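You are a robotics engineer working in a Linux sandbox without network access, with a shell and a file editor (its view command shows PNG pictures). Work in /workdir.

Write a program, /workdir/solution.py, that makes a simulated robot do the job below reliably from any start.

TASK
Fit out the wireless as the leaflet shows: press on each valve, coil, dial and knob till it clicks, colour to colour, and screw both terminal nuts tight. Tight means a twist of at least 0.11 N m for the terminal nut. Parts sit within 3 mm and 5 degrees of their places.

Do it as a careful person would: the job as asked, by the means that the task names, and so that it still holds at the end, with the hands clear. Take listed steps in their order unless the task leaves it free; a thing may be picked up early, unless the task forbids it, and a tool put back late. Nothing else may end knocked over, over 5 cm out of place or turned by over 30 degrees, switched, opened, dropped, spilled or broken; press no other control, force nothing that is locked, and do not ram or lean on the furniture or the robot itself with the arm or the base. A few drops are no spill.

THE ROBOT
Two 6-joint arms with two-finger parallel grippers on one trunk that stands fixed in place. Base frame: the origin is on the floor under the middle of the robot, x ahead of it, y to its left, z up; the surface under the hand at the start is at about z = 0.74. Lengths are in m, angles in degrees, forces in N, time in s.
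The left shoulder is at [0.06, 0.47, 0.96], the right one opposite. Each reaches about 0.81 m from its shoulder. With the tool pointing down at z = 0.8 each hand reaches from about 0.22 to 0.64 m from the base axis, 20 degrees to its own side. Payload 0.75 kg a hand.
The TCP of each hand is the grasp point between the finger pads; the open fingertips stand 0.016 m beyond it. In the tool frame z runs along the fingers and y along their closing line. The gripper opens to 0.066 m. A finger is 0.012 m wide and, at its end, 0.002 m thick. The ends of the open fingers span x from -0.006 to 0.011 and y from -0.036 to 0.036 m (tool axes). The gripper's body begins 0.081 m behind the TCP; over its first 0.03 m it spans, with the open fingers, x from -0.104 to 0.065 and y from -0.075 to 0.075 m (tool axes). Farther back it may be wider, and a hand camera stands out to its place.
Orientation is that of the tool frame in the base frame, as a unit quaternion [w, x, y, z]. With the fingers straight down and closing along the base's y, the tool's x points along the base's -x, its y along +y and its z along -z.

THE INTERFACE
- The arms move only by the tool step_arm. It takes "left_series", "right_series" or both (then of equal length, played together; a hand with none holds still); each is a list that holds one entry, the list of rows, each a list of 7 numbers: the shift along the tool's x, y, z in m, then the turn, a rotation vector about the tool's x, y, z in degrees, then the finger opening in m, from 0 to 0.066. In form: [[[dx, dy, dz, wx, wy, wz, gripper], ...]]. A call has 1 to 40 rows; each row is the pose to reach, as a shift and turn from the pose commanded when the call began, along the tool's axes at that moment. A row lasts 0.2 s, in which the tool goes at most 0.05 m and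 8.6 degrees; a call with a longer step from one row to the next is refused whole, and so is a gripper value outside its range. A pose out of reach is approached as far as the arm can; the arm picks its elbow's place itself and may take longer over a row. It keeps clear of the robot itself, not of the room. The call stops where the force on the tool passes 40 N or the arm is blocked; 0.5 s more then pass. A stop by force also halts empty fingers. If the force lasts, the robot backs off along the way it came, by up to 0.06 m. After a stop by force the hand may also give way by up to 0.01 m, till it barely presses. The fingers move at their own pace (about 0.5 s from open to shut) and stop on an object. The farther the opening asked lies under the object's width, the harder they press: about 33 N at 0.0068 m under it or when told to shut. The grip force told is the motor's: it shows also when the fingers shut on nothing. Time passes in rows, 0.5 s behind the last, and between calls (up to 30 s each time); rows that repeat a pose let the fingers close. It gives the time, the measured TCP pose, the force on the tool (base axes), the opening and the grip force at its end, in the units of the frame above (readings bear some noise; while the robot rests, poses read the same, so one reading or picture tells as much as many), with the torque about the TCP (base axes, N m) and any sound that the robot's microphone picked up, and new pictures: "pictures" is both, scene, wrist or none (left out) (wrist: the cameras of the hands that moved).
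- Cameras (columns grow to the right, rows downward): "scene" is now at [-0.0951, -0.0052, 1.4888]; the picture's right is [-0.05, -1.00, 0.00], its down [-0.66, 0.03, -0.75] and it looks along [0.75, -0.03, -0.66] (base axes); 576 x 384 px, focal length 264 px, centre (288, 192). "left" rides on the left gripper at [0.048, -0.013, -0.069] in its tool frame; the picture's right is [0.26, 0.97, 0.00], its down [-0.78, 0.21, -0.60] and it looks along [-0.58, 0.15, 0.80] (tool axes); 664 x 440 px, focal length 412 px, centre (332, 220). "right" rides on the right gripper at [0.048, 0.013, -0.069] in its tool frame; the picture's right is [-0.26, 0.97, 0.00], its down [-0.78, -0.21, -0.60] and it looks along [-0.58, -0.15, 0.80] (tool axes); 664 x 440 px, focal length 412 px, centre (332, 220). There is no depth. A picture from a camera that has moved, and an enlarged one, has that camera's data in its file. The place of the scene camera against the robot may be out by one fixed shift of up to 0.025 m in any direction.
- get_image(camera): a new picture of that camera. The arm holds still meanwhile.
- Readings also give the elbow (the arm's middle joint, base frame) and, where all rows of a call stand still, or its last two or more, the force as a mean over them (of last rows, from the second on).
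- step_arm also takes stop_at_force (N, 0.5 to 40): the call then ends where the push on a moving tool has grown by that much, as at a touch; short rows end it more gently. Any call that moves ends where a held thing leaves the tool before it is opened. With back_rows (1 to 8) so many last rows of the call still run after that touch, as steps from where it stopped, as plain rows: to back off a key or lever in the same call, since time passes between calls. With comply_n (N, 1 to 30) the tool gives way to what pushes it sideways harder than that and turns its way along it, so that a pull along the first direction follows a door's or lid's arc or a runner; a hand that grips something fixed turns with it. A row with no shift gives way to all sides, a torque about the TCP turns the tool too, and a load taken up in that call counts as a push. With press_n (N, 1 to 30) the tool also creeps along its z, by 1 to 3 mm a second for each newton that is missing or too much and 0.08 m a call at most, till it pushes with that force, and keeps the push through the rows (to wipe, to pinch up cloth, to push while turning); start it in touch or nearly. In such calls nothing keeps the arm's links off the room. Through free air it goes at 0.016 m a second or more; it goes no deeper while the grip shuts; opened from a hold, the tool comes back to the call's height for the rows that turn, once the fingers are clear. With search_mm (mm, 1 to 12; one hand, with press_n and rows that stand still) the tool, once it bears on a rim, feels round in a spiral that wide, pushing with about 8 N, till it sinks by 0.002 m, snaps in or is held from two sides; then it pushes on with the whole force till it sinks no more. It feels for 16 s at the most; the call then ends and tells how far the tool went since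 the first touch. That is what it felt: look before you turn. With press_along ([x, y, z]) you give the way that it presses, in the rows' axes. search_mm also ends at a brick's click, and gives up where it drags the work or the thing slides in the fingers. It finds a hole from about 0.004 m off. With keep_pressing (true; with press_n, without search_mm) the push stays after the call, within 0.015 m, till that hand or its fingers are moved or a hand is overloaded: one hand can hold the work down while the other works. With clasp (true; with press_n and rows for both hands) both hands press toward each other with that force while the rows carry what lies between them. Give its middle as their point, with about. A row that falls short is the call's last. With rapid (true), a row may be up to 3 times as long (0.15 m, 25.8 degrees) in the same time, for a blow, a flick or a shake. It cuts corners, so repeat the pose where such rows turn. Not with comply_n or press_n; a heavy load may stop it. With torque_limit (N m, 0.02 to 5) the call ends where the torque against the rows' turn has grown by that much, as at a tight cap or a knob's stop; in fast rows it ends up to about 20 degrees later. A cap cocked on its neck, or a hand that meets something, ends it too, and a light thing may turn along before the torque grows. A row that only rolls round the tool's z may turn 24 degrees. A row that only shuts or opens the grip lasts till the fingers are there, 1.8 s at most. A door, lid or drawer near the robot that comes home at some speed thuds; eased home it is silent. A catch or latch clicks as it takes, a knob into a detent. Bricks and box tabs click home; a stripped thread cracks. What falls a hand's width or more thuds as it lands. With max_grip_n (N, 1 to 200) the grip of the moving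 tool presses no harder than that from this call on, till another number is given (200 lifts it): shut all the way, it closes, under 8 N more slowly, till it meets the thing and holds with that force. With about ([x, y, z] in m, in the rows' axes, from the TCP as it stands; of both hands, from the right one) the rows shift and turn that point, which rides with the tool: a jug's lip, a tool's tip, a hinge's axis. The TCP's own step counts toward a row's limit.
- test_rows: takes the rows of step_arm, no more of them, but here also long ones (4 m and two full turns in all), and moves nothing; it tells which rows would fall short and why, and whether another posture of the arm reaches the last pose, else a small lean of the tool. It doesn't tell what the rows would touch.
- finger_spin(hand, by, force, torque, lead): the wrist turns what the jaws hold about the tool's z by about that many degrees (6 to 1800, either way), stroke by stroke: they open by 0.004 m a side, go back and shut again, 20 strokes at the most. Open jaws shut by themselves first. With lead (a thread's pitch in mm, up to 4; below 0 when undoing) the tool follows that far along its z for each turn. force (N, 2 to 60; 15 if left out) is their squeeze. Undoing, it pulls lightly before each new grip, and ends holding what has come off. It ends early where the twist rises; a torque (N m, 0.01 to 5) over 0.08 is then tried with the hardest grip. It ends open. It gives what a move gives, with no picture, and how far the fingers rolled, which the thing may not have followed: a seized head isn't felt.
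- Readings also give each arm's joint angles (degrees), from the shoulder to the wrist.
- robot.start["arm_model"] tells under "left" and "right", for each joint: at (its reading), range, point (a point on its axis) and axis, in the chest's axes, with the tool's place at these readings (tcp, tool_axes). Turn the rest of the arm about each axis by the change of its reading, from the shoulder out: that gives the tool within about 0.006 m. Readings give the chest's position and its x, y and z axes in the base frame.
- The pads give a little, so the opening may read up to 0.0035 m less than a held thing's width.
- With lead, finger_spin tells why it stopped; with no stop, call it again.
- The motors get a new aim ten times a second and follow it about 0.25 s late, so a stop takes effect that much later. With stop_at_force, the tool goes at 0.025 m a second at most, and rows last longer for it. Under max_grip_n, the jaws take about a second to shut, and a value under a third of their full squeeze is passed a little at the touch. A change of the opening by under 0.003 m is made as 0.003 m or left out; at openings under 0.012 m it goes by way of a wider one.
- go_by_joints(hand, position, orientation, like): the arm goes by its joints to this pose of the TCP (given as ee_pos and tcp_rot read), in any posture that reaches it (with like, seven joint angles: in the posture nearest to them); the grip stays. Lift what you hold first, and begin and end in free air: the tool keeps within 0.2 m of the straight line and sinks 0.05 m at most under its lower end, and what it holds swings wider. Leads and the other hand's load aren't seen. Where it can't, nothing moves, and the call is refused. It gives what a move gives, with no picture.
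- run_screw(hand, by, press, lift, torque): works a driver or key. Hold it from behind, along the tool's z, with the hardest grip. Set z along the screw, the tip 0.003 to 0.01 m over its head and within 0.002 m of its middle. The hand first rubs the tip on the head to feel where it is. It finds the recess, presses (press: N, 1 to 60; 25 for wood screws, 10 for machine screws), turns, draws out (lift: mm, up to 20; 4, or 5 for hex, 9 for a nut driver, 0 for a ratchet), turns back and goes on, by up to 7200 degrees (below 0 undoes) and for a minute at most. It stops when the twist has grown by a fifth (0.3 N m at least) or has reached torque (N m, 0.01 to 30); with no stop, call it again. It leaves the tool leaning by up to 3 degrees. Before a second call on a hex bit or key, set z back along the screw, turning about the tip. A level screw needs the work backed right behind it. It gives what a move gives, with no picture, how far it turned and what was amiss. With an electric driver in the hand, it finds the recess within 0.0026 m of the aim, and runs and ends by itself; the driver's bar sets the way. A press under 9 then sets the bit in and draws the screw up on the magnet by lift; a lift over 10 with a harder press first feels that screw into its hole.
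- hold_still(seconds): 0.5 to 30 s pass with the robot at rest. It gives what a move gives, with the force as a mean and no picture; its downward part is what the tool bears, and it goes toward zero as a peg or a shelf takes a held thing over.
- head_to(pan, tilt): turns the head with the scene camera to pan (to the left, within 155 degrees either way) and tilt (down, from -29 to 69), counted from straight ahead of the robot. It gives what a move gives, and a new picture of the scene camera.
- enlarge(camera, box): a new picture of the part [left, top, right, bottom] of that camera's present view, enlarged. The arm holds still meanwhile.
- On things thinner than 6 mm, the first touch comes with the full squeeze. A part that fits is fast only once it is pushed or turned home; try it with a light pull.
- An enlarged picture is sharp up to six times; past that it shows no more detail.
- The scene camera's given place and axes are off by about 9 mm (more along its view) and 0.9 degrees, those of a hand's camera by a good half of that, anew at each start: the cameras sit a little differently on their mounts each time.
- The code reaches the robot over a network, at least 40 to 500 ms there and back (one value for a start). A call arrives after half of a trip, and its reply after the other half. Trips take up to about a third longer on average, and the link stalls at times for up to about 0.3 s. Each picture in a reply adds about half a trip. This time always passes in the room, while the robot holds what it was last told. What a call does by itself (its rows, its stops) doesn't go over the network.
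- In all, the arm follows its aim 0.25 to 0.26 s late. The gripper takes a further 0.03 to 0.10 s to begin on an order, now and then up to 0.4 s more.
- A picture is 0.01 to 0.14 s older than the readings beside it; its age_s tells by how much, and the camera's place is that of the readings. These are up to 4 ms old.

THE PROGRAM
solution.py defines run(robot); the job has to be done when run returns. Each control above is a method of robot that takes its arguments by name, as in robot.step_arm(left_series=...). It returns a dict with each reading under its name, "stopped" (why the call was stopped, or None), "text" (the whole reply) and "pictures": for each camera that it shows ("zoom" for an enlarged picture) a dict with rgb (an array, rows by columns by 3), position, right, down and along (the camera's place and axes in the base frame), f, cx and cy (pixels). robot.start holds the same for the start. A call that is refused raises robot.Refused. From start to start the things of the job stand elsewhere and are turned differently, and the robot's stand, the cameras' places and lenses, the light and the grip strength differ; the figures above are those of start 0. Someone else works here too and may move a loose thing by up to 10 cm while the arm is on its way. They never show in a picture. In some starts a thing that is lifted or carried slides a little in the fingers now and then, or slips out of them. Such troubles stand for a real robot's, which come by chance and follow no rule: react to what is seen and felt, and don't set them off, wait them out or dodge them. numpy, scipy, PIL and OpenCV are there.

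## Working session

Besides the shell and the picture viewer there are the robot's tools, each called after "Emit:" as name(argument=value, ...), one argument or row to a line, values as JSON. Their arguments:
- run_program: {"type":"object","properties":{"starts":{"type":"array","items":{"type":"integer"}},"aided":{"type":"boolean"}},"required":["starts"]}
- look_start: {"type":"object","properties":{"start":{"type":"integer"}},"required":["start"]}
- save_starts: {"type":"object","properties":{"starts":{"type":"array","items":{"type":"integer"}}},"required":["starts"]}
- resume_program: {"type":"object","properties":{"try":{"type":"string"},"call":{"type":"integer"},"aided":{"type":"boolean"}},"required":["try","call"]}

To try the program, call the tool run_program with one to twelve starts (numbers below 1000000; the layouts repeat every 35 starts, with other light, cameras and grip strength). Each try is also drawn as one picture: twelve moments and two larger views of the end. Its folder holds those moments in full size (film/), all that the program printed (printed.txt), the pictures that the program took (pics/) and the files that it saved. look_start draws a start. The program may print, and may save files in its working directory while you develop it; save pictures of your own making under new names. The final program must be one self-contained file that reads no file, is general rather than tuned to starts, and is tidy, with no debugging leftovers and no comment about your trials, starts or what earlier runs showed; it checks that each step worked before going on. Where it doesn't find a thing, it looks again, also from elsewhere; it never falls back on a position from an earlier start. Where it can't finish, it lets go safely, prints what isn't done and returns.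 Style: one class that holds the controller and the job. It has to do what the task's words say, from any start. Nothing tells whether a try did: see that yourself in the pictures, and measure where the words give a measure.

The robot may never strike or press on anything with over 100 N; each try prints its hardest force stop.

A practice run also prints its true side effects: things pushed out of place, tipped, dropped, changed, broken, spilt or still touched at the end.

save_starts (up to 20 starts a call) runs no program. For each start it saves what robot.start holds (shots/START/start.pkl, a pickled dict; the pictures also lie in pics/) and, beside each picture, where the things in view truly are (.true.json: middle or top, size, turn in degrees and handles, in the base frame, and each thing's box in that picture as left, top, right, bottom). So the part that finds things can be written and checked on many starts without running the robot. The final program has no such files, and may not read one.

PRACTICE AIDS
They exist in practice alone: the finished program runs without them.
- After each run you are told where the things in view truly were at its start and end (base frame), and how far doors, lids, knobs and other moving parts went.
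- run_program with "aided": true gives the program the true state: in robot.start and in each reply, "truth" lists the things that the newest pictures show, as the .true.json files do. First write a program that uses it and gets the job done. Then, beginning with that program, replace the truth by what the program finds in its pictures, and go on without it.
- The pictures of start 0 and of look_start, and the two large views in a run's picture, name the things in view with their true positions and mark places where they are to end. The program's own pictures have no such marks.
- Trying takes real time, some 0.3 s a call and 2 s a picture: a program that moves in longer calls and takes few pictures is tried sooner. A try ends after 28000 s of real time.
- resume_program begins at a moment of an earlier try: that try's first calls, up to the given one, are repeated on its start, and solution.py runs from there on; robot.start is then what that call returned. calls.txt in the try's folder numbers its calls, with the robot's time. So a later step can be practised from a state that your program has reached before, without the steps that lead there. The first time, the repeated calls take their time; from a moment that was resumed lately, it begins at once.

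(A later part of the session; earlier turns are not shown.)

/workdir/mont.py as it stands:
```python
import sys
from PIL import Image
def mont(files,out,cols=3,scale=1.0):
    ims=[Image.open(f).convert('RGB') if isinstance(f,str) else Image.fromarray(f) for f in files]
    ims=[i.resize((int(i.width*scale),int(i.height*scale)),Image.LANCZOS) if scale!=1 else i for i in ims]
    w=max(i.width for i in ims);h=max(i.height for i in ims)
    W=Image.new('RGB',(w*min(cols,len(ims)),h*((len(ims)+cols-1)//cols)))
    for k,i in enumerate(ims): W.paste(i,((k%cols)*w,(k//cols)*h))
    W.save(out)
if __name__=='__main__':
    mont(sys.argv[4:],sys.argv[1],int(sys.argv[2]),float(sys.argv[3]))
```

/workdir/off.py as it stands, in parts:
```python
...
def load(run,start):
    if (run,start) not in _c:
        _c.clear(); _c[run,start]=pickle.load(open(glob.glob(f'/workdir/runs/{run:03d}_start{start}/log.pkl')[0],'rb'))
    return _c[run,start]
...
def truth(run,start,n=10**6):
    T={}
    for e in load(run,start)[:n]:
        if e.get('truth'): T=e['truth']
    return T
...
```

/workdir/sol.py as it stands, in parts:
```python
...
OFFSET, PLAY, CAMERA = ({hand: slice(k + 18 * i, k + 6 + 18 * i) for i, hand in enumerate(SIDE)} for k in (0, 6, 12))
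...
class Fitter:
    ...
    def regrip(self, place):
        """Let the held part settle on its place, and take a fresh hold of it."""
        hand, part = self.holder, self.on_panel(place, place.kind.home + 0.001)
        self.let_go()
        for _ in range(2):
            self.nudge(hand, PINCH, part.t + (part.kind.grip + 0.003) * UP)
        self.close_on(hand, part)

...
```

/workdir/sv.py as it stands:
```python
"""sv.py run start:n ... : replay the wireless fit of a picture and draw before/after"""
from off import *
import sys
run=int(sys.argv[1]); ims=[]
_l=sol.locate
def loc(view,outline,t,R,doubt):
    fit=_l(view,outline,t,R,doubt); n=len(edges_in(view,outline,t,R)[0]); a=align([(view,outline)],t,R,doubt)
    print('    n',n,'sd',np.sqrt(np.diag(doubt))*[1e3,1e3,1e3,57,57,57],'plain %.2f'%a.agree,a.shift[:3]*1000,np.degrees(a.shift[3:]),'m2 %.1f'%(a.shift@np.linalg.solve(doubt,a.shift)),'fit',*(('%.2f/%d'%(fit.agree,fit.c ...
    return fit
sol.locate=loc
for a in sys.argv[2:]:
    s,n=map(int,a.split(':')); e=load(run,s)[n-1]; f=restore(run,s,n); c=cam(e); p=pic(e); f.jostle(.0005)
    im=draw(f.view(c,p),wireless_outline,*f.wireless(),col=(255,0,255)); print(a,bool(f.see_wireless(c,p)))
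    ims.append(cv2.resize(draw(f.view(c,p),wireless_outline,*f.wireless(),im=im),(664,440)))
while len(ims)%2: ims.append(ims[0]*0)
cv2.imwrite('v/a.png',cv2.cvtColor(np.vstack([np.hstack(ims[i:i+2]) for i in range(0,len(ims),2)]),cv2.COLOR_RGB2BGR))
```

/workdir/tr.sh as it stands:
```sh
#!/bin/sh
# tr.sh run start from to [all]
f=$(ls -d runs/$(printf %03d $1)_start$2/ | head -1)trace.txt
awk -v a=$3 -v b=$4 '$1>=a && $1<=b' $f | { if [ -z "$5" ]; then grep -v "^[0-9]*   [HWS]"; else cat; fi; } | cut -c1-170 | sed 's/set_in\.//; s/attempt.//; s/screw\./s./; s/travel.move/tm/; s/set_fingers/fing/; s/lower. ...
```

Emit:
run_program(
  starts=[91,92,93,94,95,96,97,100,101,102,104,84],
  aided=true,
)

```text
start 91: the program ran to its end; ended at 1071 s after 714 calls; force stops 0; side effects: none; picture: runs/035_start91/film.png
truly, at the start (base frame, m): valve wireless middle [0.574, -0.044, 0.776], turned -79.0 degrees; red valve middle [0.564, -0.364, 0.784], turned -98.0 degrees; yellow valve middle [0.665, -0.312, 0.784], turned -58.0 degrees; green valve middle [0.602, -0.304, 0.784], turned -84.0 degrees; blue valve middle [0.676, -0.389, 0.784], turned -110.0 degrees; orange coil middle [0.654, 0.238, 0.777], turned -77.0 degrees; purple coil middle [0.666, 0.3, 0.77], turned -68.0 degrees; large brown dial middle [0.558, 0.23, 0.752], turned -88.0 degrees; large brown dial middle [0.591, 0.373, 0.752], turned -120.0 degrees; small cream knob middle [0.402, -0.156, 0.749], turned -63.0 degrees; small cream knob middle [0.456, -0.283, 0.749], turned -89.0 degrees; small cream knob middle [0.551, -0.449, 0.749], turned -61.0 degrees; small cream knob middle [0.353, 0.196, 0.749], turned -98.0 degrees; terminal nut middle [0.425, 0.286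, 0.748], turned -125.0 degrees; terminal nut middle [0.407, 0.34, 0.748], turned -126.0 degrees
truly, at the end (base frame, m): valve wireless middle [0.574, -0.044, 0.776], turned -79.0 degrees; red valve middle [0.628, 0.002, 0.84], turned -70.0 degrees; yellow valve middle [0.639, -0.055, 0.84], turned -8.0 degrees; green valve middle [0.65, -0.112, 0.84], turned -66.0 degrees; blue valve middle [0.661, -0.169, 0.84], turned -73.0 degrees; orange coil middle [0.606, 0.113, 0.833], turned -79.0 degrees; purple coil middle [0.616, 0.062, 0.826], turned -81.0 degrees; large brown dial middle [0.518, -0.009, 0.809], turned -108.0 degrees; large brown dial middle [0.502, 0.072, 0.809], turned -150.0 degrees; small cream knob middle [0.61, -0.179, 0.806], turned -77.0 degrees; small cream knob middle [0.599, -0.122, 0.806], turned -91.0 degrees; small cream knob middle [0.588, -0.065, 0.806], turned -37.0 degrees; small cream knob middle [0.577, -0.008, 0.806], turned -98.0 degrees; terminal nut middle [0.541, -0.188, 0.808], turned -180.0 degrees; terminal nut middle [0.526, -0.114, 0.808], turned 179.0 degrees
The wireless is fitted out.
714 END fitted 14 tight 2 t 1070.5

start 92: the program ran to its end; ended at 1023 s after 698 calls; force stops 0; side effects: none; picture: runs/035_start92/film.png
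truly, at the start (base frame, m): valve wireless middle [0.555, -0.057, 0.776], turned -86.0 degrees; red valve middle [0.574, -0.361, 0.784], turned -85.0 degrees; yellow valve middle [0.744, -0.209, 0.784], turned -113.0 degrees; green valve middle [0.546, -0.286, 0.784], turned -96.0 degrees; blue valve middle [0.759, -0.327, 0.784], turned -120.0 degrees; orange coil middle [0.626, 0.21, 0.777], turned -107.0 degrees; purple coil middle [0.66, 0.361, 0.77], turned -104.0 degrees; large brown dial middle [0.526, 0.238, 0.752], turned -86.0 degrees; large brown dial middle [0.526, 0.338, 0.752], turned -62.0 degrees; small cream knob middle [0.389, -0.207, 0.749], turned -120.0 degrees; small cream knob middle [0.425, -0.311, 0.749], turned -90.0 degrees; small cream knob middle [0.495, -0.342, 0.749], turned -58.0 degrees; small cream knob middle [0.438, 0.165, 0.749], turned -90.0 degrees; terminal nut middle [0.382, 0.282, 0.748], turned -94.0 degrees; terminal nut middle [0.355, 0.226, 0.748], turned -100.0 degrees
truly, at the end (base frame, m): valve wireless middle [0.554, -0.057, 0.776], turned -87.0 degrees; red valve middle [0.614, -0.019, 0.84], turned -54.0 degrees; yellow valve middle [0.618, -0.076, 0.84], turned -117.0 degrees; green valve middle [0.621, -0.134, 0.84], turned -75.0 degrees; blue valve middle [0.625, -0.192, 0.84], turned -94.0 degrees; orange coil middle [0.607, 0.094, 0.833], turned -86.0 degrees; purple coil middle [0.61, 0.042, 0.826], turned -88.0 degrees; large brown dial middle [0.499, 0.068, 0.809], turned -102.0 degrees; large brown dial middle [0.504, -0.015, 0.809], turned -93.0 degrees; small cream knob middle [0.566, -0.08, 0.806], turned -139.0 degrees; small cream knob middle [0.569, -0.137, 0.806], turned -80.0 degrees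; small cream knob middle [0.573, -0.195, 0.806], turned -43.0 degrees; small cream knob middle [0.562, -0.022, 0.806], turned -95.0 degrees; terminal nut middle [0.498, -0.121, 0.808], turned -111.0 degrees; terminal nut middle [0.503, -0.196, 0.808], turned -137.0 degrees
The wireless is fitted out.
698 END fitted 14 tight 2 t 1023.3

start 93: the program ran to its end; ended at 1116 s after 683 calls; force stops 0; side effects: none; picture: runs/035_start93/film.png
truly, at the start (base frame, m): valve wireless middle [0.529, -0.043, 0.776], turned -81.0 degrees; red valve middle [0.585, -0.347, 0.784], turned -82.0 degrees; yellow valve middle [0.628, -0.28, 0.784], turned -75.0 degrees; green valve middle [0.567, -0.284, 0.784], turned -79.0 degrees; blue valve middle [0.657, -0.4, 0.784], turned -83.0 degrees; orange coil middle [0.637, 0.25, 0.777], turned -81.0 degrees; purple coil middle [0.728, 0.326, 0.77], turned -95.0 degrees; large brown dial middle [0.531, 0.217, 0.752], turned -121.0 degrees; large brown dial middle [0.525, 0.365, 0.752], turned -94.0 degrees; small cream knob middle [0.398, -0.267, 0.749], turned -91.0 degrees; small cream knob middle [0.472, -0.307, 0.749], turned -74.0 degrees; small cream knob middle [0.353, -0.343, 0.749], turned -122.0 degrees; small cream knob middle [0.341, 0.119, 0.749], turned -109.0 degrees; terminal nut middle [0.397, 0.301, 0.748], turned -65.0 degrees; terminal nut middle [0.482, 0.291, 0.748], turned -104.0 degrees
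truly, at the end (base frame, m): valve wireless middle [0.528, -0.044, 0.776], turned -81.0 degrees; red valve middle [0.584, 0.0, 0.84], turned -72.0 degrees; yellow valve middle [0.593, -0.058, 0.84], turned -34.0 degrees; green valve middle [0.602, -0.115, 0.84], turned -57.0 degrees; blue valve middle [0.611, -0.172, 0.84], turned -42.0 degrees; orange coil middle [0.567, 0.111, 0.833], turned -81.0 degrees; purple coil middle [0.575, 0.06, 0.826], turned -81.0 degrees; large brown dial middle [0.474, -0.007, 0.809], turned -141.0 degrees; large brown dial middle [0.461, 0.075, 0.809], turned -119.0 degrees; small cream knob middle [0.55, -0.123, 0.806], turned -87.0 degrees; small cream knob middle [0.542, -0.065, 0.806], turned -58.0 degrees; small cream knob middle [0.559, -0.18, 0.806], turned -116.0 degrees; small cream knob middle [0.533, -0.008, 0.806], turned -148.0 degrees; terminal nut middle [0.489, -0.187, 0.808], turned -125.0 degrees; terminal nut middle [0.478, -0.113, 0.808], turned -126.0 degrees
The wireless is fitted out.
683 END fitted 14 tight 2 t 1115.5

start 94: the program ran to its end; ended at 1309 s after 766 calls; force stops 0; side effects: none; picture: runs/035_start94/film.png
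truly, at the start (base frame, m): valve wireless middle [0.593, -0.018, 0.776], turned -102.0 degrees; red valve middle [0.543, -0.379, 0.784], turned -68.0 degrees; yellow valve middle [0.641, -0.302, 0.784], turned -76.0 degrees; green valve middle [0.542, -0.303, 0.784], turned -100.0 degrees; blue valve middle [0.746, -0.347, 0.784], turned -103.0 degrees; orange coil middle [0.629, 0.24, 0.777], turned -103.0 degrees; purple coil middle [0.701, 0.331, 0.77], turned -103.0 degrees; large brown dial middle [0.526, 0.25, 0.752], turned -93.0 degrees; large brown dial middle [0.559, 0.353, 0.752], turned -70.0 degrees; small cream knob middle [0.386, -0.248, 0.749], turned -119.0 degrees; small cream knob middle [0.424, -0.309, 0.749], turned -84.0 degrees; small cream knob middle [0.435, -0.393, 0.749], turned -121.0 degrees; small cream knob middle [0.356, 0.161, 0.749], turned -105.0 degrees; terminal nut middle [0.415, 0.29, 0.748], turned -105.0 degrees; terminal nut middle [0.395, 0.355, 0.748], turned -75.0 degrees
truly, at the end (base frame, m): valve wireless middle [0.591, -0.02, 0.776], turned -102.0 degrees; red valve middle [0.659, 0.002, 0.84], turned -40.0 degrees; yellow valve middle [0.647, -0.055, 0.84], turned -118.0 degrees; green valve middle [0.635, -0.112, 0.84], turned -87.0 degrees; blue valve middle [0.623, -0.168, 0.84], turned -85.0 degrees; orange coil middle [0.682, 0.112, 0.833], turned -102.0 degrees; purple coil middle [0.672, 0.062, 0.826], turned -104.0 degrees; large brown dial middle [0.57, 0.116, 0.809], turned -104.0 degrees; large brown dial middle [0.553, 0.034, 0.809], turned -98.0 degrees; small cream knob middle [0.572, -0.158, 0.806], turned -123.0 degrees; small cream knob middle [0.596, -0.044, 0.806], turned -70.0 degrees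; small cream knob middle [0.584, -0.101, 0.806], turned -95.0 degrees; small cream knob middle [0.608, 0.013, 0.806], turned -89.0 degrees; terminal nut middle [0.52, -0.066, 0.808], turned -128.0 degrees; terminal nut middle [0.504, -0.139, 0.808], turned -146.0 degrees
The wireless is fitted out.
766 END fitted 14 tight 2 t 1308.8

start 95: the program ran to its end; ended at 1150 s after 737 calls; force stops 0; side effects: none; picture: runs/035_start95/film.png
truly, at the start (base frame, m): valve wireless middle [0.594, -0.016, 0.776], turned -101.0 degrees; red valve middle [0.57, -0.393, 0.784], turned -101.0 degrees; yellow valve middle [0.655, -0.266, 0.784], turned -94.0 degrees; green valve middle [0.579, -0.279, 0.784], turned -89.0 degrees; blue valve middle [0.672, -0.364, 0.784], turned -107.0 degrees; orange coil middle [0.625, 0.217, 0.777], turned -98.0 degrees; purple coil middle [0.683, 0.27, 0.77], turned -55.0 degrees; large brown dial middle [0.525, 0.228, 0.752], turned -93.0 degrees; large brown dial middle [0.556, 0.304, 0.752], turned -80.0 degrees; small cream knob middle [0.377, -0.185, 0.749], turned -95.0 degrees; small cream knob middle [0.499, -0.302, 0.749], turned -82.0 degrees; small cream knob middle [0.449, -0.336, 0.749], turned -82.0 degrees; small cream knob middle [0.337, 0.145, 0.749], turned -91.0 degrees; terminal nut middle [0.369, 0.286, 0.748], turned -65.0 degrees; terminal nut middle [0.456, 0.355, 0.748], turned -55.0 degrees
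truly, at the end (base frame, m): valve wireless middle [0.592, -0.018, 0.776], turned -101.0 degrees; red valve middle [0.659, 0.005, 0.84], turned -70.0 degrees; yellow valve middle [0.649, -0.052, 0.84], turned -74.0 degrees; green valve middle [0.638, -0.109, 0.84], turned -76.0 degrees; blue valve middle [0.627, -0.166, 0.84], turned -87.0 degrees; orange coil middle [0.681, 0.116, 0.833], turned -101.0 degrees; purple coil middle [0.671, 0.065, 0.826], turned -100.0 degrees; large brown dial middle [0.553, 0.036, 0.809], turned -106.0 degrees; large brown dial middle [0.569, 0.117, 0.809], turned -97.0 degrees; small cream knob middle [0.597, -0.042, 0.806], turned -98.0 degrees; small cream knob middle [0.576, -0.156, 0.806], turned -71.0 degrees; small cream knob middle [0.587, -0.099, 0.806], turned -67.0 degrees; small cream knob middle [0.608, 0.015, 0.806], turned -64.0 degrees; terminal nut middle [0.508, -0.139, 0.808], turned -165.0 degrees; terminal nut middle [0.522, -0.065, 0.808], turned -87.0 degrees
435 MISHAP RuntimeError the dial is not where it was
Mishap: the dial is not where it was.
The wireless is fitted out.
737 END fitted 14 tight 2 t 1150.1

start 96: the program ran to its end; ended at 998 s after 709 calls; force stops 0; side effects: none; picture: runs/035_start96/film.png
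truly, at the start (base frame, m): valve wireless middle [0.574, -0.034, 0.776], turned -102.0 degrees; red valve middle [0.557, -0.408, 0.784], turned -93.0 degrees; yellow valve middle [0.728, -0.276, 0.784], turned -73.0 degrees; green valve middle [0.55, -0.311, 0.784], turned -91.0 degrees; blue valve middle [0.744, -0.389, 0.784], turned -99.0 degrees; orange coil middle [0.638, 0.246, 0.777], turned -104.0 degrees; purple coil middle [0.742, 0.311, 0.77], turned -97.0 degrees; large brown dial middle [0.528, 0.248, 0.752], turned -78.0 degrees; large brown dial middle [0.594, 0.33, 0.752], turned -91.0 degrees; small cream knob middle [0.493, -0.279, 0.749], turned -53.0 degrees; small cream knob middle [0.433, -0.295, 0.749], turned -84.0 degrees; small cream knob middle [0.494, -0.367, 0.749], turned -121.0 degrees; small cream knob middle [0.368, 0.144, 0.749], turned -102.0 degrees; terminal nut middle [0.395, 0.305, 0.748], turned -106.0 degrees; terminal nut middle [0.384, 0.237, 0.748], turned -127.0 degrees
truly, at the end (base frame, m): valve wireless middle [0.574, -0.034, 0.776], turned -102.0 degrees; red valve middle [0.642, -0.013, 0.84], turned -71.0 degrees; yellow valve middle [0.629, -0.07, 0.84], turned -55.0 degrees; green valve middle [0.617, -0.127, 0.84], turned -77.0 degrees; blue valve middle [0.605, -0.183, 0.84], turned -79.0 degrees; orange coil middle [0.665, 0.097, 0.833], turned -101.0 degrees; purple coil middle [0.654, 0.047, 0.826], turned -102.0 degrees; large brown dial middle [0.554, 0.101, 0.809], turned -89.0 degrees; large brown dial middle [0.536, 0.02, 0.809], turned -118.0 degrees; small cream knob middle [0.566, -0.116, 0.806], turned -40.0 degrees; small cream knob middle [0.554, -0.172, 0.806], turned -90.0 degrees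; small cream knob middle [0.579, -0.059, 0.806], turned -96.0 degrees; small cream knob middle [0.591, -0.002, 0.806], turned -96.0 degrees; terminal nut middle [0.487, -0.154, 0.808], turned -120.0 degrees; terminal nut middle [0.502, -0.08, 0.808], turned -168.0 degrees
169 MISHAP RuntimeError the terminal nut is no longer where it was
Mishap: the terminal nut is no longer where it was.
The wireless is fitted out.
709 END fitted 14 tight 2 t 997.9

start 97: the program ran to its end; ended at 1105 s after 669 calls; force stops 0; side effects: none; picture: runs/035_start97/film.png
truly, at the start (base frame, m): valve wireless middle [0.555, -0.043, 0.776], turned -85.0 degrees; red valve middle [0.548, -0.397, 0.784], turned -64.0 degrees; yellow valve middle [0.633, -0.314, 0.784], turned -116.0 degrees; green valve middle [0.551, -0.295, 0.784], turned -125.0 degrees; blue valve middle [0.614, -0.383, 0.784], turned -103.0 degrees; orange coil middle [0.651, 0.197, 0.777], turned -105.0 degrees; purple coil middle [0.734, 0.299, 0.77], turned -121.0 degrees; large brown dial middle [0.569, 0.233, 0.752], turned -78.0 degrees; large brown dial middle [0.526, 0.342, 0.752], turned -85.0 degrees; small cream knob middle [0.387, -0.272, 0.749], turned -57.0 degrees; small cream knob middle [0.444, -0.313, 0.749], turned -112.0 degrees; small cream knob middle [0.46, -0.378, 0.749], turned -84.0 degrees; small cream knob middle [0.423, 0.19, 0.749], turned -102.0 degrees; terminal nut middle [0.388, 0.275, 0.748], turned -116.0 degrees; terminal nut middle [0.347, 0.209, 0.748], turned -108.0 degrees
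truly, at the end (base frame, m): valve wireless middle [0.554, -0.044, 0.776], turned -85.0 degrees; red valve middle [0.613, -0.004, 0.84], turned -32.0 degrees; yellow valve middle [0.618, -0.062, 0.84], turned -34.0 degrees; green valve middle [0.623, -0.12, 0.84], turned -104.0 degrees; blue valve middle [0.628, -0.178, 0.84], turned -63.0 degrees; orange coil middle [0.604, 0.109, 0.833], turned -85.0 degrees; purple coil middle [0.608, 0.057, 0.826], turned -86.0 degrees; large brown dial middle [0.503, -0.003, 0.809], turned -100.0 degrees; large brown dial middle [0.496, 0.08, 0.809], turned -111.0 degrees; small cream knob middle [0.576, -0.182, 0.806], turned -58.0 degrees; small cream knob middle [0.571, -0.124, 0.806], turned -99.0 degrees; small cream knob middle [0.566, -0.066, 0.806], turned -78.0 degrees; small cream knob middle [0.562, -0.008, 0.806], turned -108.0 degrees; terminal nut middle [0.5, -0.109, 0.808], turned -122.0 degrees; terminal nut middle [0.506, -0.184, 0.808], turned 156.0 degrees
139 MISHAP RuntimeError the terminal nut is no longer where it was
Mishap: the terminal nut is no longer where it was.
The wireless is fitted out.
669 END fitted 14 tight 2 t 1104.9

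start 100: the program ran to its end; ended at 608 s after 384 calls; force stops 0; side effects: none; picture: runs/035_start100/film.png
truly, at the start (base frame, m): valve wireless middle [0.557, -0.026, 0.776], turned -101.0 degrees; red valve middle [0.558, -0.348, 0.784], turned -109.0 degrees; yellow valve middle [0.667, -0.268, 0.784], turned -90.0 degrees; green valve middle [0.545, -0.271, 0.784], turned -108.0 degrees; blue valve middle [0.739, -0.317, 0.784], turned -121.0 degrees; orange coil middle [0.674, 0.255, 0.777], turned -76.0 degrees; purple coil middle [0.718, 0.31, 0.77], turned -102.0 degrees; large brown dial middle [0.597, 0.249, 0.752], turned -97.0 degrees; large brown dial middle [0.515, 0.343, 0.752], turned -98.0 degrees; small cream knob middle [0.379, -0.248, 0.749], turned -102.0 degrees; small cream knob middle [0.613, -0.292, 0.749], turned -82.0 degrees; small cream knob middle [0.445, -0.422, 0.749], turned -102.0 degrees; small cream knob middle [0.468, 0.249, 0.749], turned -81.0 degrees; terminal nut middle [0.367, 0.154, 0.748], turned -114.0 degrees; terminal nut middle [0.448, 0.383, 0.748], turned -115.0 degrees
truly, at the end (base frame, m): valve wireless middle [0.556, -0.027, 0.776], turned -101.0 degrees; red valve middle [0.558, -0.348, 0.784], turned -109.0 degrees; yellow valve middle [0.667, -0.268, 0.784], turned -90.0 degrees; green valve middle [0.545, -0.271, 0.784], turned -108.0 degrees; blue valve middle [0.739, -0.317, 0.784], turned -121.0 degrees; orange coil middle [0.674, 0.255, 0.777], turned -76.0 degrees; purple coil middle [0.718, 0.31, 0.77], turned -102.0 degrees; large brown dial middle [0.597, 0.249, 0.752], turned -97.0 degrees; large brown dial middle [0.515, 0.343, 0.752], turned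 -98.0 degrees; small cream knob middle [0.379, -0.248, 0.749], turned -102.0 degrees; small cream knob middle [0.613, -0.292, 0.749], turned -82.0 degrees; small cream knob middle [0.445, -0.422, 0.749], turned -102.0 degrees; small cream knob middle [0.468, 0.249, 0.749], turned -81.0 degrees; terminal nut middle [0.466, -0.134, 0.809], turned -142.0 degrees; terminal nut middle [0.486, -0.075, 0.808], turned -169.0 degrees
160 STOP ['take', 'move', 'send'] stopped in row 4 (right hand): the held thing left the tool; the commanded pose is now the measured one
160 MISHAP RuntimeError the terminal nut has slipped out
Mishap: the terminal nut has slipped out.
220 MISHAP RuntimeError the terminal nut is not on its post
Mishap: the terminal nut is not on its post.
249 missing ['terminal nut']
249 MISHAP RuntimeError no terminal nut is to be seen
Mishap: no terminal nut is to be seen.
276 missing ['terminal nut']
276 MISHAP RuntimeError no terminal nut is to be seen
Mishap: no terminal nut is to be seen.
303 missing ['terminal nut']
303 MISHAP RuntimeError no terminal nut is to be seen
Mishap: no terminal nut is to be seen.
330 missing ['terminal nut']
330 MISHAP RuntimeError no terminal nut is to be seen
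Mishap: no terminal nut is to be seen.
357 missing ['terminal nut']
357 MISHAP RuntimeError no terminal nut is to be seen
Mishap: no terminal nut is to be seen.
384 missing ['terminal nut']
384 MISHAP RuntimeError no terminal nut is to be seen
Mishap: no terminal nut is to be seen.
Not done: terminal nut not fitted; knob not fitted; knob not fitted; knob not fitted; knob not fitted; dial not fitted; dial not fitted; purple coil not fitted; orange coil not fitted; red valve not fitted; yellow valve not fitted; green valve not fitted; blue valve not fitted.
384 END fitted 1 tight 1 t 607.6

start 101: the program ran to its end; ended at 1182 s after 718 calls; force stops 0; side effects: none; picture: runs/035_start101/film.png
truly, at the start (base frame, m): valve wireless middle [0.576, -0.04, 0.776], turned -96.0 degrees; red valve middle [0.58, -0.378, 0.784], turned -57.0 degrees; yellow valve middle [0.681, -0.273, 0.784], turned -114.0 degrees; green valve middle [0.588, -0.311, 0.784], turned -96.0 degrees; blue valve middle [0.695, -0.41, 0.784], turned -111.0 degrees; orange coil middle [0.702, 0.217, 0.777], turned -111.0 degrees; purple coil middle [0.719, 0.311, 0.77], turned -92.0 degrees; large brown dial middle [0.599, 0.246, 0.752], turned -104.0 degrees; large brown dial middle [0.495, 0.368, 0.752], turned -54.0 degrees; small cream knob middle [0.434, -0.298, 0.749], turned -91.0 degrees; small cream knob middle [0.359, -0.307, 0.749], turned -53.0 degrees; small cream knob middle [0.483, -0.427, 0.749], turned -128.0 degrees; small cream knob middle [0.499, 0.202, 0.749], turned -76.0 degrees; terminal nut middle [0.353, 0.236, 0.748], turned -64.0 degrees; terminal nut middle [0.582, 0.386, 0.748], turned -110.0 degrees
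truly, at the end (base frame, m): valve wireless middle [0.573, -0.042, 0.776], turned -96.0 degrees; red valve middle [0.638, -0.014, 0.84], turned -43.0 degrees; yellow valve middle [0.632, -0.072, 0.84], turned -76.0 degrees; green valve middle [0.626, -0.129, 0.84], turned -81.0 degrees; blue valve middle [0.619, -0.187, 0.84], turned -79.0 degrees; orange coil middle [0.65, 0.098, 0.833], turned -96.0 degrees; purple coil middle [0.645, 0.047, 0.826], turned -98.0 degrees; large brown dial middle [0.539, 0.09, 0.809], turned -118.0 degrees; large brown dial middle [0.53, 0.008, 0.809], turned -81.0 degrees; small cream knob middle [0.58, -0.066, 0.806], turned -67.0 degrees; small cream knob middle [0.568, -0.181, 0.806], turned -50.0 degrees; small cream knob middle [0.574, -0.124, 0.806], turned -94.0 degrees; small cream knob middle [0.586, -0.008, 0.806], turned -78.0 degrees; terminal nut middle [0.498, -0.17, 0.808], turned -119.0 degrees; terminal nut middle [0.507, -0.095, 0.808], turned -164.0 degrees
547 STOP ['travel', 'move', 'send'] stopped in row 6 (right hand): the held thing left the tool; the commanded pose is now the measured one
547 heard thud
547 MISHAP RuntimeError the red valve has slipped out
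Mishap: the red valve has slipped out.
The wireless is fitted out.
718 END fitted 14 tight 2 t 1181.8

start 102: the program ran to its end; ended at 1180 s after 702 calls; force stops 0; side effects: none; picture: runs/035_start102/film.png
truly, at the start (base frame, m): valve wireless middle [0.556, -0.031, 0.776], turned -78.0 degrees; red valve middle [0.541, -0.413, 0.784], turned -98.0 degrees; yellow valve middle [0.626, -0.277, 0.784], turned -104.0 degrees; green valve middle [0.549, -0.299, 0.784], turned -113.0 degrees; blue valve middle [0.727, -0.393, 0.784], turned -101.0 degrees; orange coil middle [0.666, 0.198, 0.777], turned -79.0 degrees; purple coil middle [0.678, 0.305, 0.77], turned -82.0 degrees; large brown dial middle [0.547, 0.231, 0.752], turned -102.0 degrees; large brown dial middle [0.566, 0.349, 0.752], turned -107.0 degrees; small cream knob middle [0.382, -0.155, 0.749], turned -99.0 degrees; small cream knob middle [0.475, -0.265, 0.749], turned -71.0 degrees; small cream knob middle [0.376, -0.368, 0.749], turned -52.0 degrees; small cream knob middle [0.477, 0.245, 0.749], turned -60.0 degrees; terminal nut middle [0.452, 0.295, 0.748], turned -86.0 degrees; terminal nut middle [0.455, 0.38, 0.748], turned -115.0 degrees
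truly, at the end (base frame, m): valve wireless middle [0.555, -0.032, 0.776], turned -78.0 degrees; red valve middle [0.609, 0.015, 0.84], turned -64.0 degrees; yellow valve middle [0.621, -0.041, 0.84], turned -57.0 degrees; green valve middle [0.633, -0.098, 0.84], turned -96.0 degrees; blue valve middle [0.645, -0.155, 0.84], turned -57.0 degrees; orange coil middle [0.585, 0.126, 0.833], turned -77.0 degrees; purple coil middle [0.596, 0.075, 0.826], turned -78.0 degrees; large brown dial middle [0.499, 0.002, 0.809], turned -122.0 degrees; large brown dial middle [0.481, 0.083, 0.809], turned -136.0 degrees; small cream knob middle [0.57, -0.052, 0.806], turned -118.0 degrees; small cream knob middle [0.582, -0.109, 0.806], turned -77.0 degrees; small cream knob middle [0.594, -0.166, 0.806], turned -39.0 degrees; small cream knob middle [0.558, 0.004, 0.806], turned -59.0 degrees; terminal nut middle [0.509, -0.103, 0.808], turned 161.0 degrees; terminal nut middle [0.525, -0.177, 0.808], turned 155.0 degrees
The wireless is fitted out.
702 END fitted 14 tight 2 t 1179.7

start 104: the program ran to its end; ended at 1183 s after 725 calls; force stops 1, the hardest at 40 N; side effects: none; picture: runs/035_start104/film.png
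truly, at the start (base frame, m): valve wireless middle [0.564, -0.031, 0.776], turned -96.0 degrees; red valve middle [0.555, -0.364, 0.784], turned -70.0 degrees; yellow valve middle [0.728, -0.248, 0.784], turned -98.0 degrees; green valve middle [0.637, -0.292, 0.784], turned -113.0 degrees; blue valve middle [0.687, -0.396, 0.784], turned -87.0 degrees; orange coil middle [0.661, 0.211, 0.777], turned -91.0 degrees; purple coil middle [0.634, 0.298, 0.77], turned -92.0 degrees; large brown dial middle [0.579, 0.24, 0.752], turned -91.0 degrees; large brown dial middle [0.543, 0.333, 0.752], turned -73.0 degrees; small cream knob middle [0.528, -0.285, 0.749], turned -92.0 degrees; small cream knob middle [0.431, -0.276, 0.749], turned -126.0 degrees; small cream knob middle [0.498, -0.357, 0.749], turned -100.0 degrees; small cream knob middle [0.404, 0.168, 0.749], turned -103.0 degrees; terminal nut middle [0.346, 0.263, 0.748], turned -69.0 degrees; terminal nut middle [0.456, 0.365, 0.748], turned -78.0 degrees
truly, at the end (base frame, m): valve wireless middle [0.563, -0.032, 0.776], turned -96.0 degrees; red valve middle [0.628, -0.004, 0.84], turned -44.0 degrees; yellow valve middle [0.622, -0.062, 0.84], turned -71.0 degrees; green valve middle [0.616, -0.119, 0.84], turned -99.0 degrees; blue valve middle [0.61, -0.177, 0.84], turned -56.0 degrees; orange coil middle [0.64, 0.109, 0.833], turned -96.0 degrees; purple coil middle [0.635, 0.057, 0.826], turned -96.0 degrees; large brown dial middle [0.52, 0.017, 0.809], turned -112.0 degrees; large brown dial middle [0.529, 0.1, 0.809], turned -95.0 degrees; small cream knob middle [0.559, -0.172, 0.806], turned -39.0 degrees; small cream knob middle [0.571, -0.056, 0.806], turned -105.0 degrees; small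 cream knob middle [0.565, -0.114, 0.807], turned -76.0 degrees; small cream knob middle [0.577, 0.002, 0.806], turned -95.0 degrees; terminal nut middle [0.489, -0.16, 0.808], turned -169.0 degrees; terminal nut middle [0.497, -0.086, 0.808], turned -114.0 degrees
359 STOP ['press', 'push', 'send'] stopped in row 4 (right hand): the force on the tool passed its limit at 40 N (the readings are from after the stop); the commanded pose is now the measured one
373 heard pop
The wireless is fitted out.
725 END fitted 14 tight 2 t 1182.7

start 84: the program ran to its end; ended at 1107 s after 733 calls; force stops 0; side effects: none; picture: runs/035_start84/film.png
truly, at the start (base frame, m): valve wireless middle [0.592, -0.044, 0.776], turned -81.0 degrees; red valve middle [0.589, -0.336, 0.784], turned -88.0 degrees; yellow valve middle [0.687, -0.311, 0.784], turned -74.0 degrees; green valve middle [0.61, -0.278, 0.784], turned -87.0 degrees; blue valve middle [0.64, -0.397, 0.784], turned -74.0 degrees; orange coil middle [0.689, 0.226, 0.777], turned -62.0 degrees; purple coil middle [0.645, 0.364, 0.77], turned -122.0 degrees; large brown dial middle [0.562, 0.221, 0.752], turned -69.0 degrees; large brown dial middle [0.551, 0.318, 0.752], turned -110.0 degrees; small cream knob middle [0.552, -0.274, 0.749], turned -107.0 degrees; small cream knob middle [0.579, -0.39, 0.749], turned -57.0 degrees; small cream knob middle [0.476, -0.347, 0.749], turned -109.0 degrees; small cream knob middle [0.486, 0.242, 0.749], turned -96.0 degrees; terminal nut middle [0.349, 0.211, 0.748], turned -54.0 degrees; terminal nut middle [0.505, 0.394, 0.748], turned -84.0 degrees
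truly, at the end (base frame, m): valve wireless middle [0.591, -0.044, 0.776], turned -81.0 degrees; red valve middle [0.647, 0.0, 0.84], turned -65.0 degrees; yellow valve middle [0.656, -0.057, 0.84], turned -73.0 degrees; green valve middle [0.665, -0.115, 0.84], turned -67.0 degrees; blue valve middle [0.674, -0.172, 0.84], turned -34.0 degrees; orange coil middle [0.63, 0.112, 0.833], turned -81.0 degrees; purple coil middle [0.638, 0.06, 0.826], turned -84.0 degrees; large brown dial middle [0.524, 0.075, 0.809], turned -82.0 degrees; large brown dial middle [0.537, -0.007, 0.809], turned -139.0 degrees; small cream knob middle [0.605, -0.065, 0.806], turned -124.0 degrees; small cream knob middle [0.623, -0.18, 0.806], turned -69.0 degrees; small cream knob middle [0.614, -0.123, 0.806], turned -103.0 degrees; small cream knob middle [0.596, -0.008, 0.806], turned -108.0 degrees; terminal nut middle [0.553, -0.187, 0.808], turned -103.0 degrees; terminal nut middle [0.541, -0.112, 0.808], turned -170.0 degrees
179 MISHAP RuntimeError the terminal nut is no longer where it was
Mishap: the terminal nut is no longer where it was.
The wireless is fitted out.
733 END fitted 14 tight 2 t 1107.1
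```

```bash
cd /workdir && ./tr.sh 35 100 156 221 all | grep -v "  W \|park" | cut -c1-150; ./tr.sh 35 104 345 385 | cut -c1-150
```

```text
156 r finish.take.nudge 9 F [1.7 1.3 4.4] Tz 0.06 w 0.0407 
157 S3 terminal nut 0.72 [-5.1 2.4 -0.6]
158 r finish.take.nudge 6 F [-4.8 -14.1 5.4] Tz -0.02 w 0.0407 
159 r finish.take.close_on.fing 3 F [-3.6 -12.7 5.2] Tz 0.01 w 0.0247 
160 r finish.take.move 4 F [0. 1.5 0.4] Tz 0.0 w 0.0 
160 STOP ['take', 'move', 'send'] stopped in row 4 (right hand): the held thing left the tool; the commanded pose is now the measured one
160 MISHAP RuntimeError the terminal nut has slipped out
160 PREPARE again
161 r prepare.withdraw.fing 3 F [1.8 4.4 -0.3] Tz -0.1 w 0.0122 
162 r prepare.withdraw.move 15 F [0.6 4.1 -6.3] Tz 0.05 w 0.0122 
164 W scene 0.82/581 [-1.7 -1.2 0.4] [-0. 0.1 0.3]
167 l prepare.survey.survey_views.tm 9 F [-10.8 1.1 -1.7] Tz -0.01 w 0.0346 
170 r prepare.survey.survey_views.tm 9 F [-9.9 -0.7 -1.6] Tz 0.0 w 0.0122 
172 missing []
172 PLAN 1 terminal nut right lean 42 cost 2 [363.1 152.7 739.5] [467.8 -151.1 800. ]
173 r finish.take.inspect.tm 18 F [-6.1 -14.9 0.5] Tz 0.0 w 0.0657 
175 r finish.take.tm 7 F [-7.1 -15.2 5.5] Tz 0.02 w 0.041 
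176 r finish.take.move 3 F [-1.7 -5.8 4.5] Tz -0.01 w 0.041 
177 S3 terminal nut 0.73 [1.8 -3. 2.1]
178 r finish.take.nudge 4 F [1.2 1.3 4.3] Tz 0.05 w 0.041 
179 S3 terminal nut 0.74 [-0.4 0.1 0.1]
180 r finish.take.nudge 4 F [0.2 2.3 5. ] Tz 0.03 w 0.041 
181 r finish.take.close_on.fing 3 F [1.4 2.8 4.4] Tz -0.03 w 0.0247 
182 r finish.take.move 4 F [8.5 16.9 -10.4] Tz -0.01 w 0.0247 
183 H right 0.73/106 [1.2 -1.1 -0.2] [-0. -0.6 -0.1]
184 r finish.tm 15 F [-0.6 -0.1 4.1] Tz 0.08 w 0.0247 off [2.3 -3.6 43.8] tilt 0.3 
185 l finish.watch.tm 17 F [-6.8 8.3 0.9] Tz -0.08 w 0.0661 
186 W right 0.66/176 [2.3 -4.3 -1.4] [-0.5 -0.1 -0.2]
186 H right 0.75/106 [-0.1 0.1 -0. ] [0.1 0.1 0. ]
187 W left 0.78/140 [-0.6 -0.1 -1.2] [-0.1 0.1 0.2]
187 H left 0.81/53 [-1.4 2. 1. ] [-4. 0.6 0. ]
187 LOOK [-0. 1.8 42.5] tilt 0.7 true [1.7 1.1 42. ] tilt 1
188 r finish.move 4 F [1.3 1.1 3.2] Tz -0.03 w 0.0247 off [-1.5 0.2 31.2] tilt 0.2 
189 r finish.ln 4 F [-2.2 -0.9 4.3] Tz -0.07 w 0.0247 off [-0.2 -0.5 22.3] tilt 0.2 
190 W right NONE
190 H right 0.76/106 [-1.1 -0.8 0.6] [0.1 -0.2 0. ]
191 W left 0.79/141 [0.6 -1.7 0.1] [0. -0.2 0.1]
191 H left 0.81/42 [5.6 -10.6 -4.4] [-4.6 0.2 -0.1]
192 W scene 0.81/193 [2.9 0.3 -2.7] [-0.1 -0.1 0. ]
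192 LOOK [1. -0.7 27.3] tilt 0.6 true [7.7 -11.9 22. ] tilt 1
193 r finish.ln 4 F [-6.5 -4.8 4.8] Tz 0.04 w 0.0247 off [1.3 -1.8 18.5] tilt 0.3 
194 r finish.ln 2 F [-5.9 -7.2 4.7] Tz 0.05 w 0.0247 off [1.5 -1.5 17.7] tilt 0.4 
195 r finish.ln 2 F [-9.9 -10.7 10.3] Tz 0.21 w 0.0247 off [3.1 -3.3 17. ] tilt 0.4 
196 r finish.ln 3 F [-19.5 -17.4 22.1] Tz 0.26 w 0.0251 off [5.2 -5.9 17.1] tilt 0.6 
197 W right 0.66/177 [1.1 5.5 5.7] [0.8 -0.2 0.4]
197 H right 0.78/106 [0.9 0.5 -0.6] [0.2 -0.1 0. ]
198 W left 0.78/134 [0.7 -0.5 0. ] [0. -0.1 -0.2]
198 H left 0.77/54 [-3. 5.2 2.9] [-3.3 1.1 -0.1]
198 LOOK [5.5 -9.3 11.6] tilt 1.1 true [7.7 -9.9 11. ] tilt 1
198 SETIN terminal_nut sight False
200 l finish.watch.tm 20 F [-15.4 12.2 -0.2] Tz 0.06 w 0.0661 
201 r finish.move 9 F [1. 1.2 3.6] Tz -0.04 w 0.0247 off [-0.4 -0.1 29.7] tilt 0.1 
202 r finish.ln 3 F [-0.9 0. 5. ] Tz -0.05 w 0.0247 off [-1.1 2. 25. ] tilt 0.2 
203 W right NONE
203 H right 0.74/106 [-1.3 -0.9 0.6] [-0.1 -0.1 0. ]
204 W left 0.74/72 [-1.1 -0.4 0.8] [-0.1 0. -0.2]
204 H left 0.79/86 [-0.7 -8. -3.5] [-3.7 2.7 -0.1]
205 W scene 0.83/314 [0.7 -0.4 -0.5] [-0.2 0. -0.3]
205 LOOK [4.3 3.1 29.2] tilt 0.7 true [4.7 -5.9 25. ] tilt 1
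206 r finish.ln 7 F [2.3 0. 7.8] Tz 0.09 w 0.0247 off [4.1 -4.6 21.5] tilt 1.5 
207 r finish.ln 3 F [1.7 -2.6 9. ] Tz 0.07 w 0.0247 off [0.9 -0.9 21.8] tilt 1.7 
208 r finish.ln 2 F [1.8 -1.1 7.7] Tz 0.09 w 0.0247 off [1. -0.9 21.7] tilt 1.7 
209 r finish.ln 2 F [1.5 -1.9 10.4] Tz 0.08 w 0.0247 off [0.9 -0.7 21.7] tilt 1.8 
210 r finish.ln 4 F [-0.8 -4.1 16.6] Tz 0.02 w 0.0247 off [2.6 2. 21.4] tilt 2.8 
211 r finish.ln 3 F [-3.9 -6.8 19.7] Tz 0.08 w 0.0251 off [3.8 2.9 20.7] tilt 3.3 
212 W right NONE
212 H right 0.75/108 [-0.5 -0.4 0.3] [-0.3 -0.1 0. ]
213 W left 0.71/66 [-0.4 0.1 -0.3] [0. -0. 0.1]
213 H left 0.73/82 [0.3 8.3 3.9] [0.5 0.7 -0. ]
214 W scene 0.82/311 [0.2 0.1 -0.2] [-0.1 0. -0.2]
214 LOOK [-3.5 0.7 15.4] tilt 1.4 true [-2.3 4.1 17. ] tilt 2
214 SETIN terminal_nut sight True
215 r finish.let_go.ease 3 F [-1. -2.4 1. ] Tz -0.04 w 0.0247 off [-3.4 1. 15.8] tilt 1.5 
216 r finish.let_go.fing 3 F [0.4 -0.7 0.3] Tz 0.03 w 0.0338 off [-8. 6.1 15.6] tilt 1.5 
216 FITTED terminal nut
219 r finish.s.tm 11 F [-11.3 -8.3 0.3] Tz -0.01 w 0.0437 
220 W right 0.84/247 [-1.6 -0.2 0.3] [0.1 0.3 0.3]
220 S3 terminal nut 0.32 [-1.7 4.4 -5. ]
220 MISHAP RuntimeError the terminal nut is not on its post
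220 PREPARE again
221 r prepare.withdraw.move 8 F [3.7 2.7 -5. ] Tz -0.02 w 0.0437 
346 LOOK [-1.6 -0.5 16.2] tilt 0.4 true [-1.5 -0.4 16. ] tilt 1
347 r finish.ln 3 F [-15. -10.4 0.8] Tz 0.04 w 0.0244 off [-0.8 0.2 13.4] tilt 0.6 
348 r finish.ln 3 F [-13.7 -8.3 2. ] Tz 0.0 w 0.0244 off [1.1 -0.7 12. ] tilt 0.6 
349 r finish.ln 4 F [7.3 4.4 2.6] Tz 0.04 w 0.0244 off [0.2 0.4 6.8] tilt 0.2 
351 LOOK [-0.2 -0.1 6.8] tilt 0.6 true [0.5 -0.4 6. ] tilt 2
351 SETIN knob sight True
352 r finish.press.push 4 F [7.5 5. 3.5] Tz -0.03 w 0.0244 off [-1.6 -1. 2.7] tilt 0.6 
353 r finish.press.push 4 F [4.8 4. 6. ] Tz 0.05 w 0.0244 off [-1.6 -0.9 2.5] tilt 0.6 
354 r finish.press.push 4 F [-1.4 -1.2 11. ] Tz -0.02 w 0.0244 off [-1.5 -0.9 1.6] tilt 0.8 
355 r finish.press.push 4 F [-2.3 -1.3 14.3] Tz 0.07 w 0.0244 off [-1.5 -0.7 1.1] tilt 0.7 
356 r finish.press.push 4 F [15.6 10.9 20.6] Tz -0.03 w 0.0244 off [-1.5 -0.8 0.7] tilt 0.7 
357 r finish.press.push 4 F [14.3 9. 24.5] Tz -0.05 w 0.0244 off [-1.4 -0.9 0.5] tilt 0.7 
358 r finish.press.push 4 F [10.5 6.4 27.1] Tz 0.01 w 0.0244 off [-1.6 -0.8 0. ] tilt 0.7 
359 r finish.press.push 4 F [10.5 7.5 3.8] Tz -0.02 w 0.0232 off [-3.7 -3.1 -6. ] tilt 1.5 
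359 STOP ['press', 'push', 'send'] stopped in row 4 (right hand): the force on the tool passed its limit at 40 N (the readings are from after the stop
360 r finish.press.regrip.let_go.ease 3 F [-11.1 -8.3 -2.2] Tz -0.02 w 0.0232 off [-4.2 -3.1 -4.4] tilt 1.7 
361 r finish.press.regrip.let_go.fing 3 F [-2.1 -1.7 -2.1] Tz -0.04 w 0.034 off [-2.1 -2.3 -3.3] tilt 1.3 
362 r finish.press.regrip.nudge 4 F [-8.9 -6.1 -3.4] Tz 0.0 w 0.034 
363 r finish.press.regrip.nudge 3 F [13.7 10.8 -1. ] Tz 0.01 w 0.034 
364 r finish.press.regrip.close_on.fing 3 F [13.8 10.3 -0.5] Tz 0.06 w 0.0244 
365 r finish.press.push 4 F [-0.9 0.2 0.8] Tz -0.02 w 0.0244 off [-0.2 0.1 1.3] tilt 0.1 
366 r finish.press.push 4 F [9.5 6.9 6.5] Tz 0.02 w 0.0244 off [-0. 0.1 1. ] tilt 0.3 
367 r finish.press.push 4 F [11.3 7.6 8.7] Tz -0.02 w 0.0244 off [-0.1 0.1 1. ] tilt 0.2 
368 r finish.press.push 4 F [5.8 4.2 11.9] Tz 0.01 w 0.0244 off [-0.1 0.2 1. ] tilt 0.2 
369 r finish.press.push 4 F [3. 1.9 14.9] Tz -0.01 w 0.0244 off [-0.1 0.2 0.8] tilt 0.2 
370 r finish.press.push 4 F [3.9 2.7 18.4] Tz -0.06 w 0.0244 off [-0.7 -0. -0.1] tilt 0.1 
371 r finish.press.push 4 F [15.7 10.8 24.3] Tz -0.07 w 0.0244 off [-1.1 -0.4 -1. ] tilt 0.3 
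372 r finish.press.push 4 F [15.7 12.4 25.9] Tz -0.14 w 0.0236 off [-4.5 -2.9 -9.1] tilt 0.9 snap
373 r finish.let_go.ease 3 F [-7. -4. 0.7] Tz 0.01 w 0.0232 off [-4.7 -2.7 -6.7] tilt 1.0 pop
373 heard pop
374 r finish.let_go.fing 3 F [-2.2 -1.6 1. ] Tz -0.06 w 0.034 off [-3.1 -2.1 -4.3] tilt 0.8 
374 FITTED knob
375 l park_both.park.tm 14 F [8.4 -0.7 0.8] Tz 0.02 w 0.066 
376 r park_both.park.tm 16 F [8.8 2.2 1.3] Tz 0.02 w 0.034 
376 PLAN 5 knob right lean 12 cost 1 [521.6 -293.4 739.4] [553.5 -180.5 796.5]
377 r finish.take.inspect.tm 9 F [-7.9 -5.9 3.1] Tz -0.09 w 0.066 
379 r finish.take.tm 5 F [-5.3 -1.4 4.6] Tz -0.11 w 0.0408 
380 r finish.take.move 4 F [-10.7 -4.2 4. ] Tz -0.16 w 0.0408 
382 r finish.take.nudge 7 F [2.9 0.9 3.6] Tz -0.12 w 0.0408 
384 r finish.take.nudge 4 F [1.7 1.3 3.1] Tz -0.09 w 0.0408 
385 r finish.take.close_on.fing 3 F [-2.6 -0.5 4.9] Tz -0.04 w 0.024 
```

```bash
cd /workdir && python - <<'EOF'
from off import *
L=load(35,100)
for n in (183,184,188,189,193,194,195,196,201,202,206,207):
    e=L[n-1]; 
    if 'right_joint angles' in e: print(n,e['right_joint angles'],np.array(e['right_ee_pos'])*1000,e['right_wrist_torque'],np.degrees(e['before']['state'][OFFSET['right']]),np.degrees(e['before']['state'][PLAY['right']]))
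print([ (t['centre'],t['tilt'],t['yaw'],t['foot_top_z']) for t in truth(35,100) if 'nut' in t['name']])
EOF
python sv.py 35 100:190 100:203 100:212 100:220; grep -c "regrip.close_on" runs/03[035]_*/trace.txt | grep -v ":0"; grep -l "pop" runs/0[23]*/trace.txt
```

```text
184 [38.5, 21.5, 0.0, 112.7, 1.4, 1.4, 0.8] [ 467.2 -146.5  865.8] [-0.26, 0.21, 0.08] [-0.9 -0.2  0.4  1.2  2.1 -3.2] [ 0.  0.  0.  0. -0.  0.]
188 [38.7, 22.8, 0.0, 113.6, 2.9, -0.8, -1.3] [ 463.7 -146.3  853.2] [-0.14, 0.31, -0.03] [-0.8 -0.2  0.4  1.2  2.  -3.1] [ 0.3  0.  -0.   0.4 -0.2  0.1]
189 [38.6, 24.2, 0.0, 113.5, -1.0, -1.9, 2.5] [ 464.7 -146.5  844.3] [-0.15, 0.31, -0.07] [-0.8 -0.2  0.4  1.2  2.  -3.1] [ 0.3  0.  -0.   0.4 -0.2  0.1]
193 [38.5, 25.4, 0.0, 113.5, -1.1, -2.5, 2.4] [ 465.1 -147.4  835.4] [-0.25, 0.23, 0.04] [-0.7 -0.3  0.4  1.2  2.  -3.1] [ 0.2 -0.1 -0.2  0.3 -0.6  0.1]
194 [38.6, 25.6, 0.0, 113.4, 2.2, -2.6, -0.9] [ 465.5 -147.3  834.7] [-0.16, 0.13, 0.05] [-0.7 -0.3  0.4  1.2  2.  -3.1] [ 0.2 -0.1 -0.2  0.3 -0.6  0.1]
195 [38.3, 25.6, 0.0, 113.4, 4.5, -2.8, -3.1] [ 467.2 -149.3  833.9] [-0.31, 0.36, 0.21] [-0.7 -0.3  0.4  1.2  2.  -3.1] [ 0.2 -0.1 -0.2  0.3 -0.6  0.1]
196 [38.0, 25.6, 0.0, 113.5, 5.5, -3.0, -4.2] [ 469.3 -151.9  834. ] [-0.32, 0.8, 0.26] [-0.7 -0.3  0.4  1.2  2.  -3.1] [ 0.2 -0.1 -0.2  0.3 -0.6  0.1]
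201 [39.1, 23.1, 0.0, 113.3, 2.0, -0.7, 0.7] [ 463.1 -143.   852.2] [-0.11, 0.24, -0.04] [-0.8 -0.3  0.5  1.3  2.  -3.3] [-0.2  0.   0.1  0.  -0.3 -0.2]
202 [39.3, 23.9, 0.0, 113.1, -0.5, -1.2, 3.2] [ 462.2 -140.7  847.5] [-0.14, 0.27, -0.05] [-0.8 -0.3  0.5  1.3  2.  -3.3] [-0.2  0.   0.1  0.  -0.3 -0.2]
206 [38.7, 24.3, 0.0, 115.1, 0.4, -4.5, 2.3] [ 461.7 -148.4  839.8] [-0.3, 0.23, 0.09] [-0.8 -0.3  0.5  1.3  2.  -3.3] [-0.3 -0.1 -0.1  0.  -0.9 -0.2]
207 [39.4, 24.3, 0.0, 115.2, 6.6, -4.8, -3.7] [ 458.6 -145.1  840.1] [-0.29, 0.19, 0.07] [-0.8 -0.3  0.5  1.3  2.  -3.3] [-0.3 -0.1 -0.1  0.  -0.9 -0.2]
[([0.466, -0.134, 0.809], 90, -142.0, [0.793, 0.825]), ([0.486, -0.075, 0.808], 0, -169.0, [0.8, 0.816])]
    n 209 sd [3.3 2.8 4.  0.5 0.6 0.6] plain 0.19 [-7.3  3.6  0. ] [-0.3 -0.5  1.6] m2 16.6 fit 0.19/187 [-7.3  3.6  0. ] [-0.3 -0.5  1.6]
100:190 False
    n 207 sd [3.7 3.2 4.7 0.6 0.7 0.6] plain 0.24 [-8.7  1.9  0.8] [0.4 0.  0.8] m2 22.2 fit 0.64/189 [-7.1  9.1 -0.8] [-0.1 -0.   1.1]
100:203 False
    n 191 sd [4.4 3.6 5.4 0.7 0.9 0.8] plain 0.47 [ 0.6 -2.1  5.3] [-0.3 -1.  -1. ] m2 24.8 fit 0.58/203 [ 6.7 -3.2  5.1] [ 0.3 -0.8 -0.5]
100:212 False
    n 244 sd [7.1 6.5 5.7 1.1 1.2 0.8] plain 0.83 [-1.6 -0.2  0.3] [0.1 0.3 0.3] m2 0.6 fit 0.83/247 [-1.6 -0.2  0.3] [0.1 0.3 0.3]
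100:220 True
runs/033_start55/trace.txt:1
runs/033_start63/trace.txt:1
runs/033_start68/trace.txt:1
runs/035_start104/trace.txt:1
runs/035_start104/trace.txt
```

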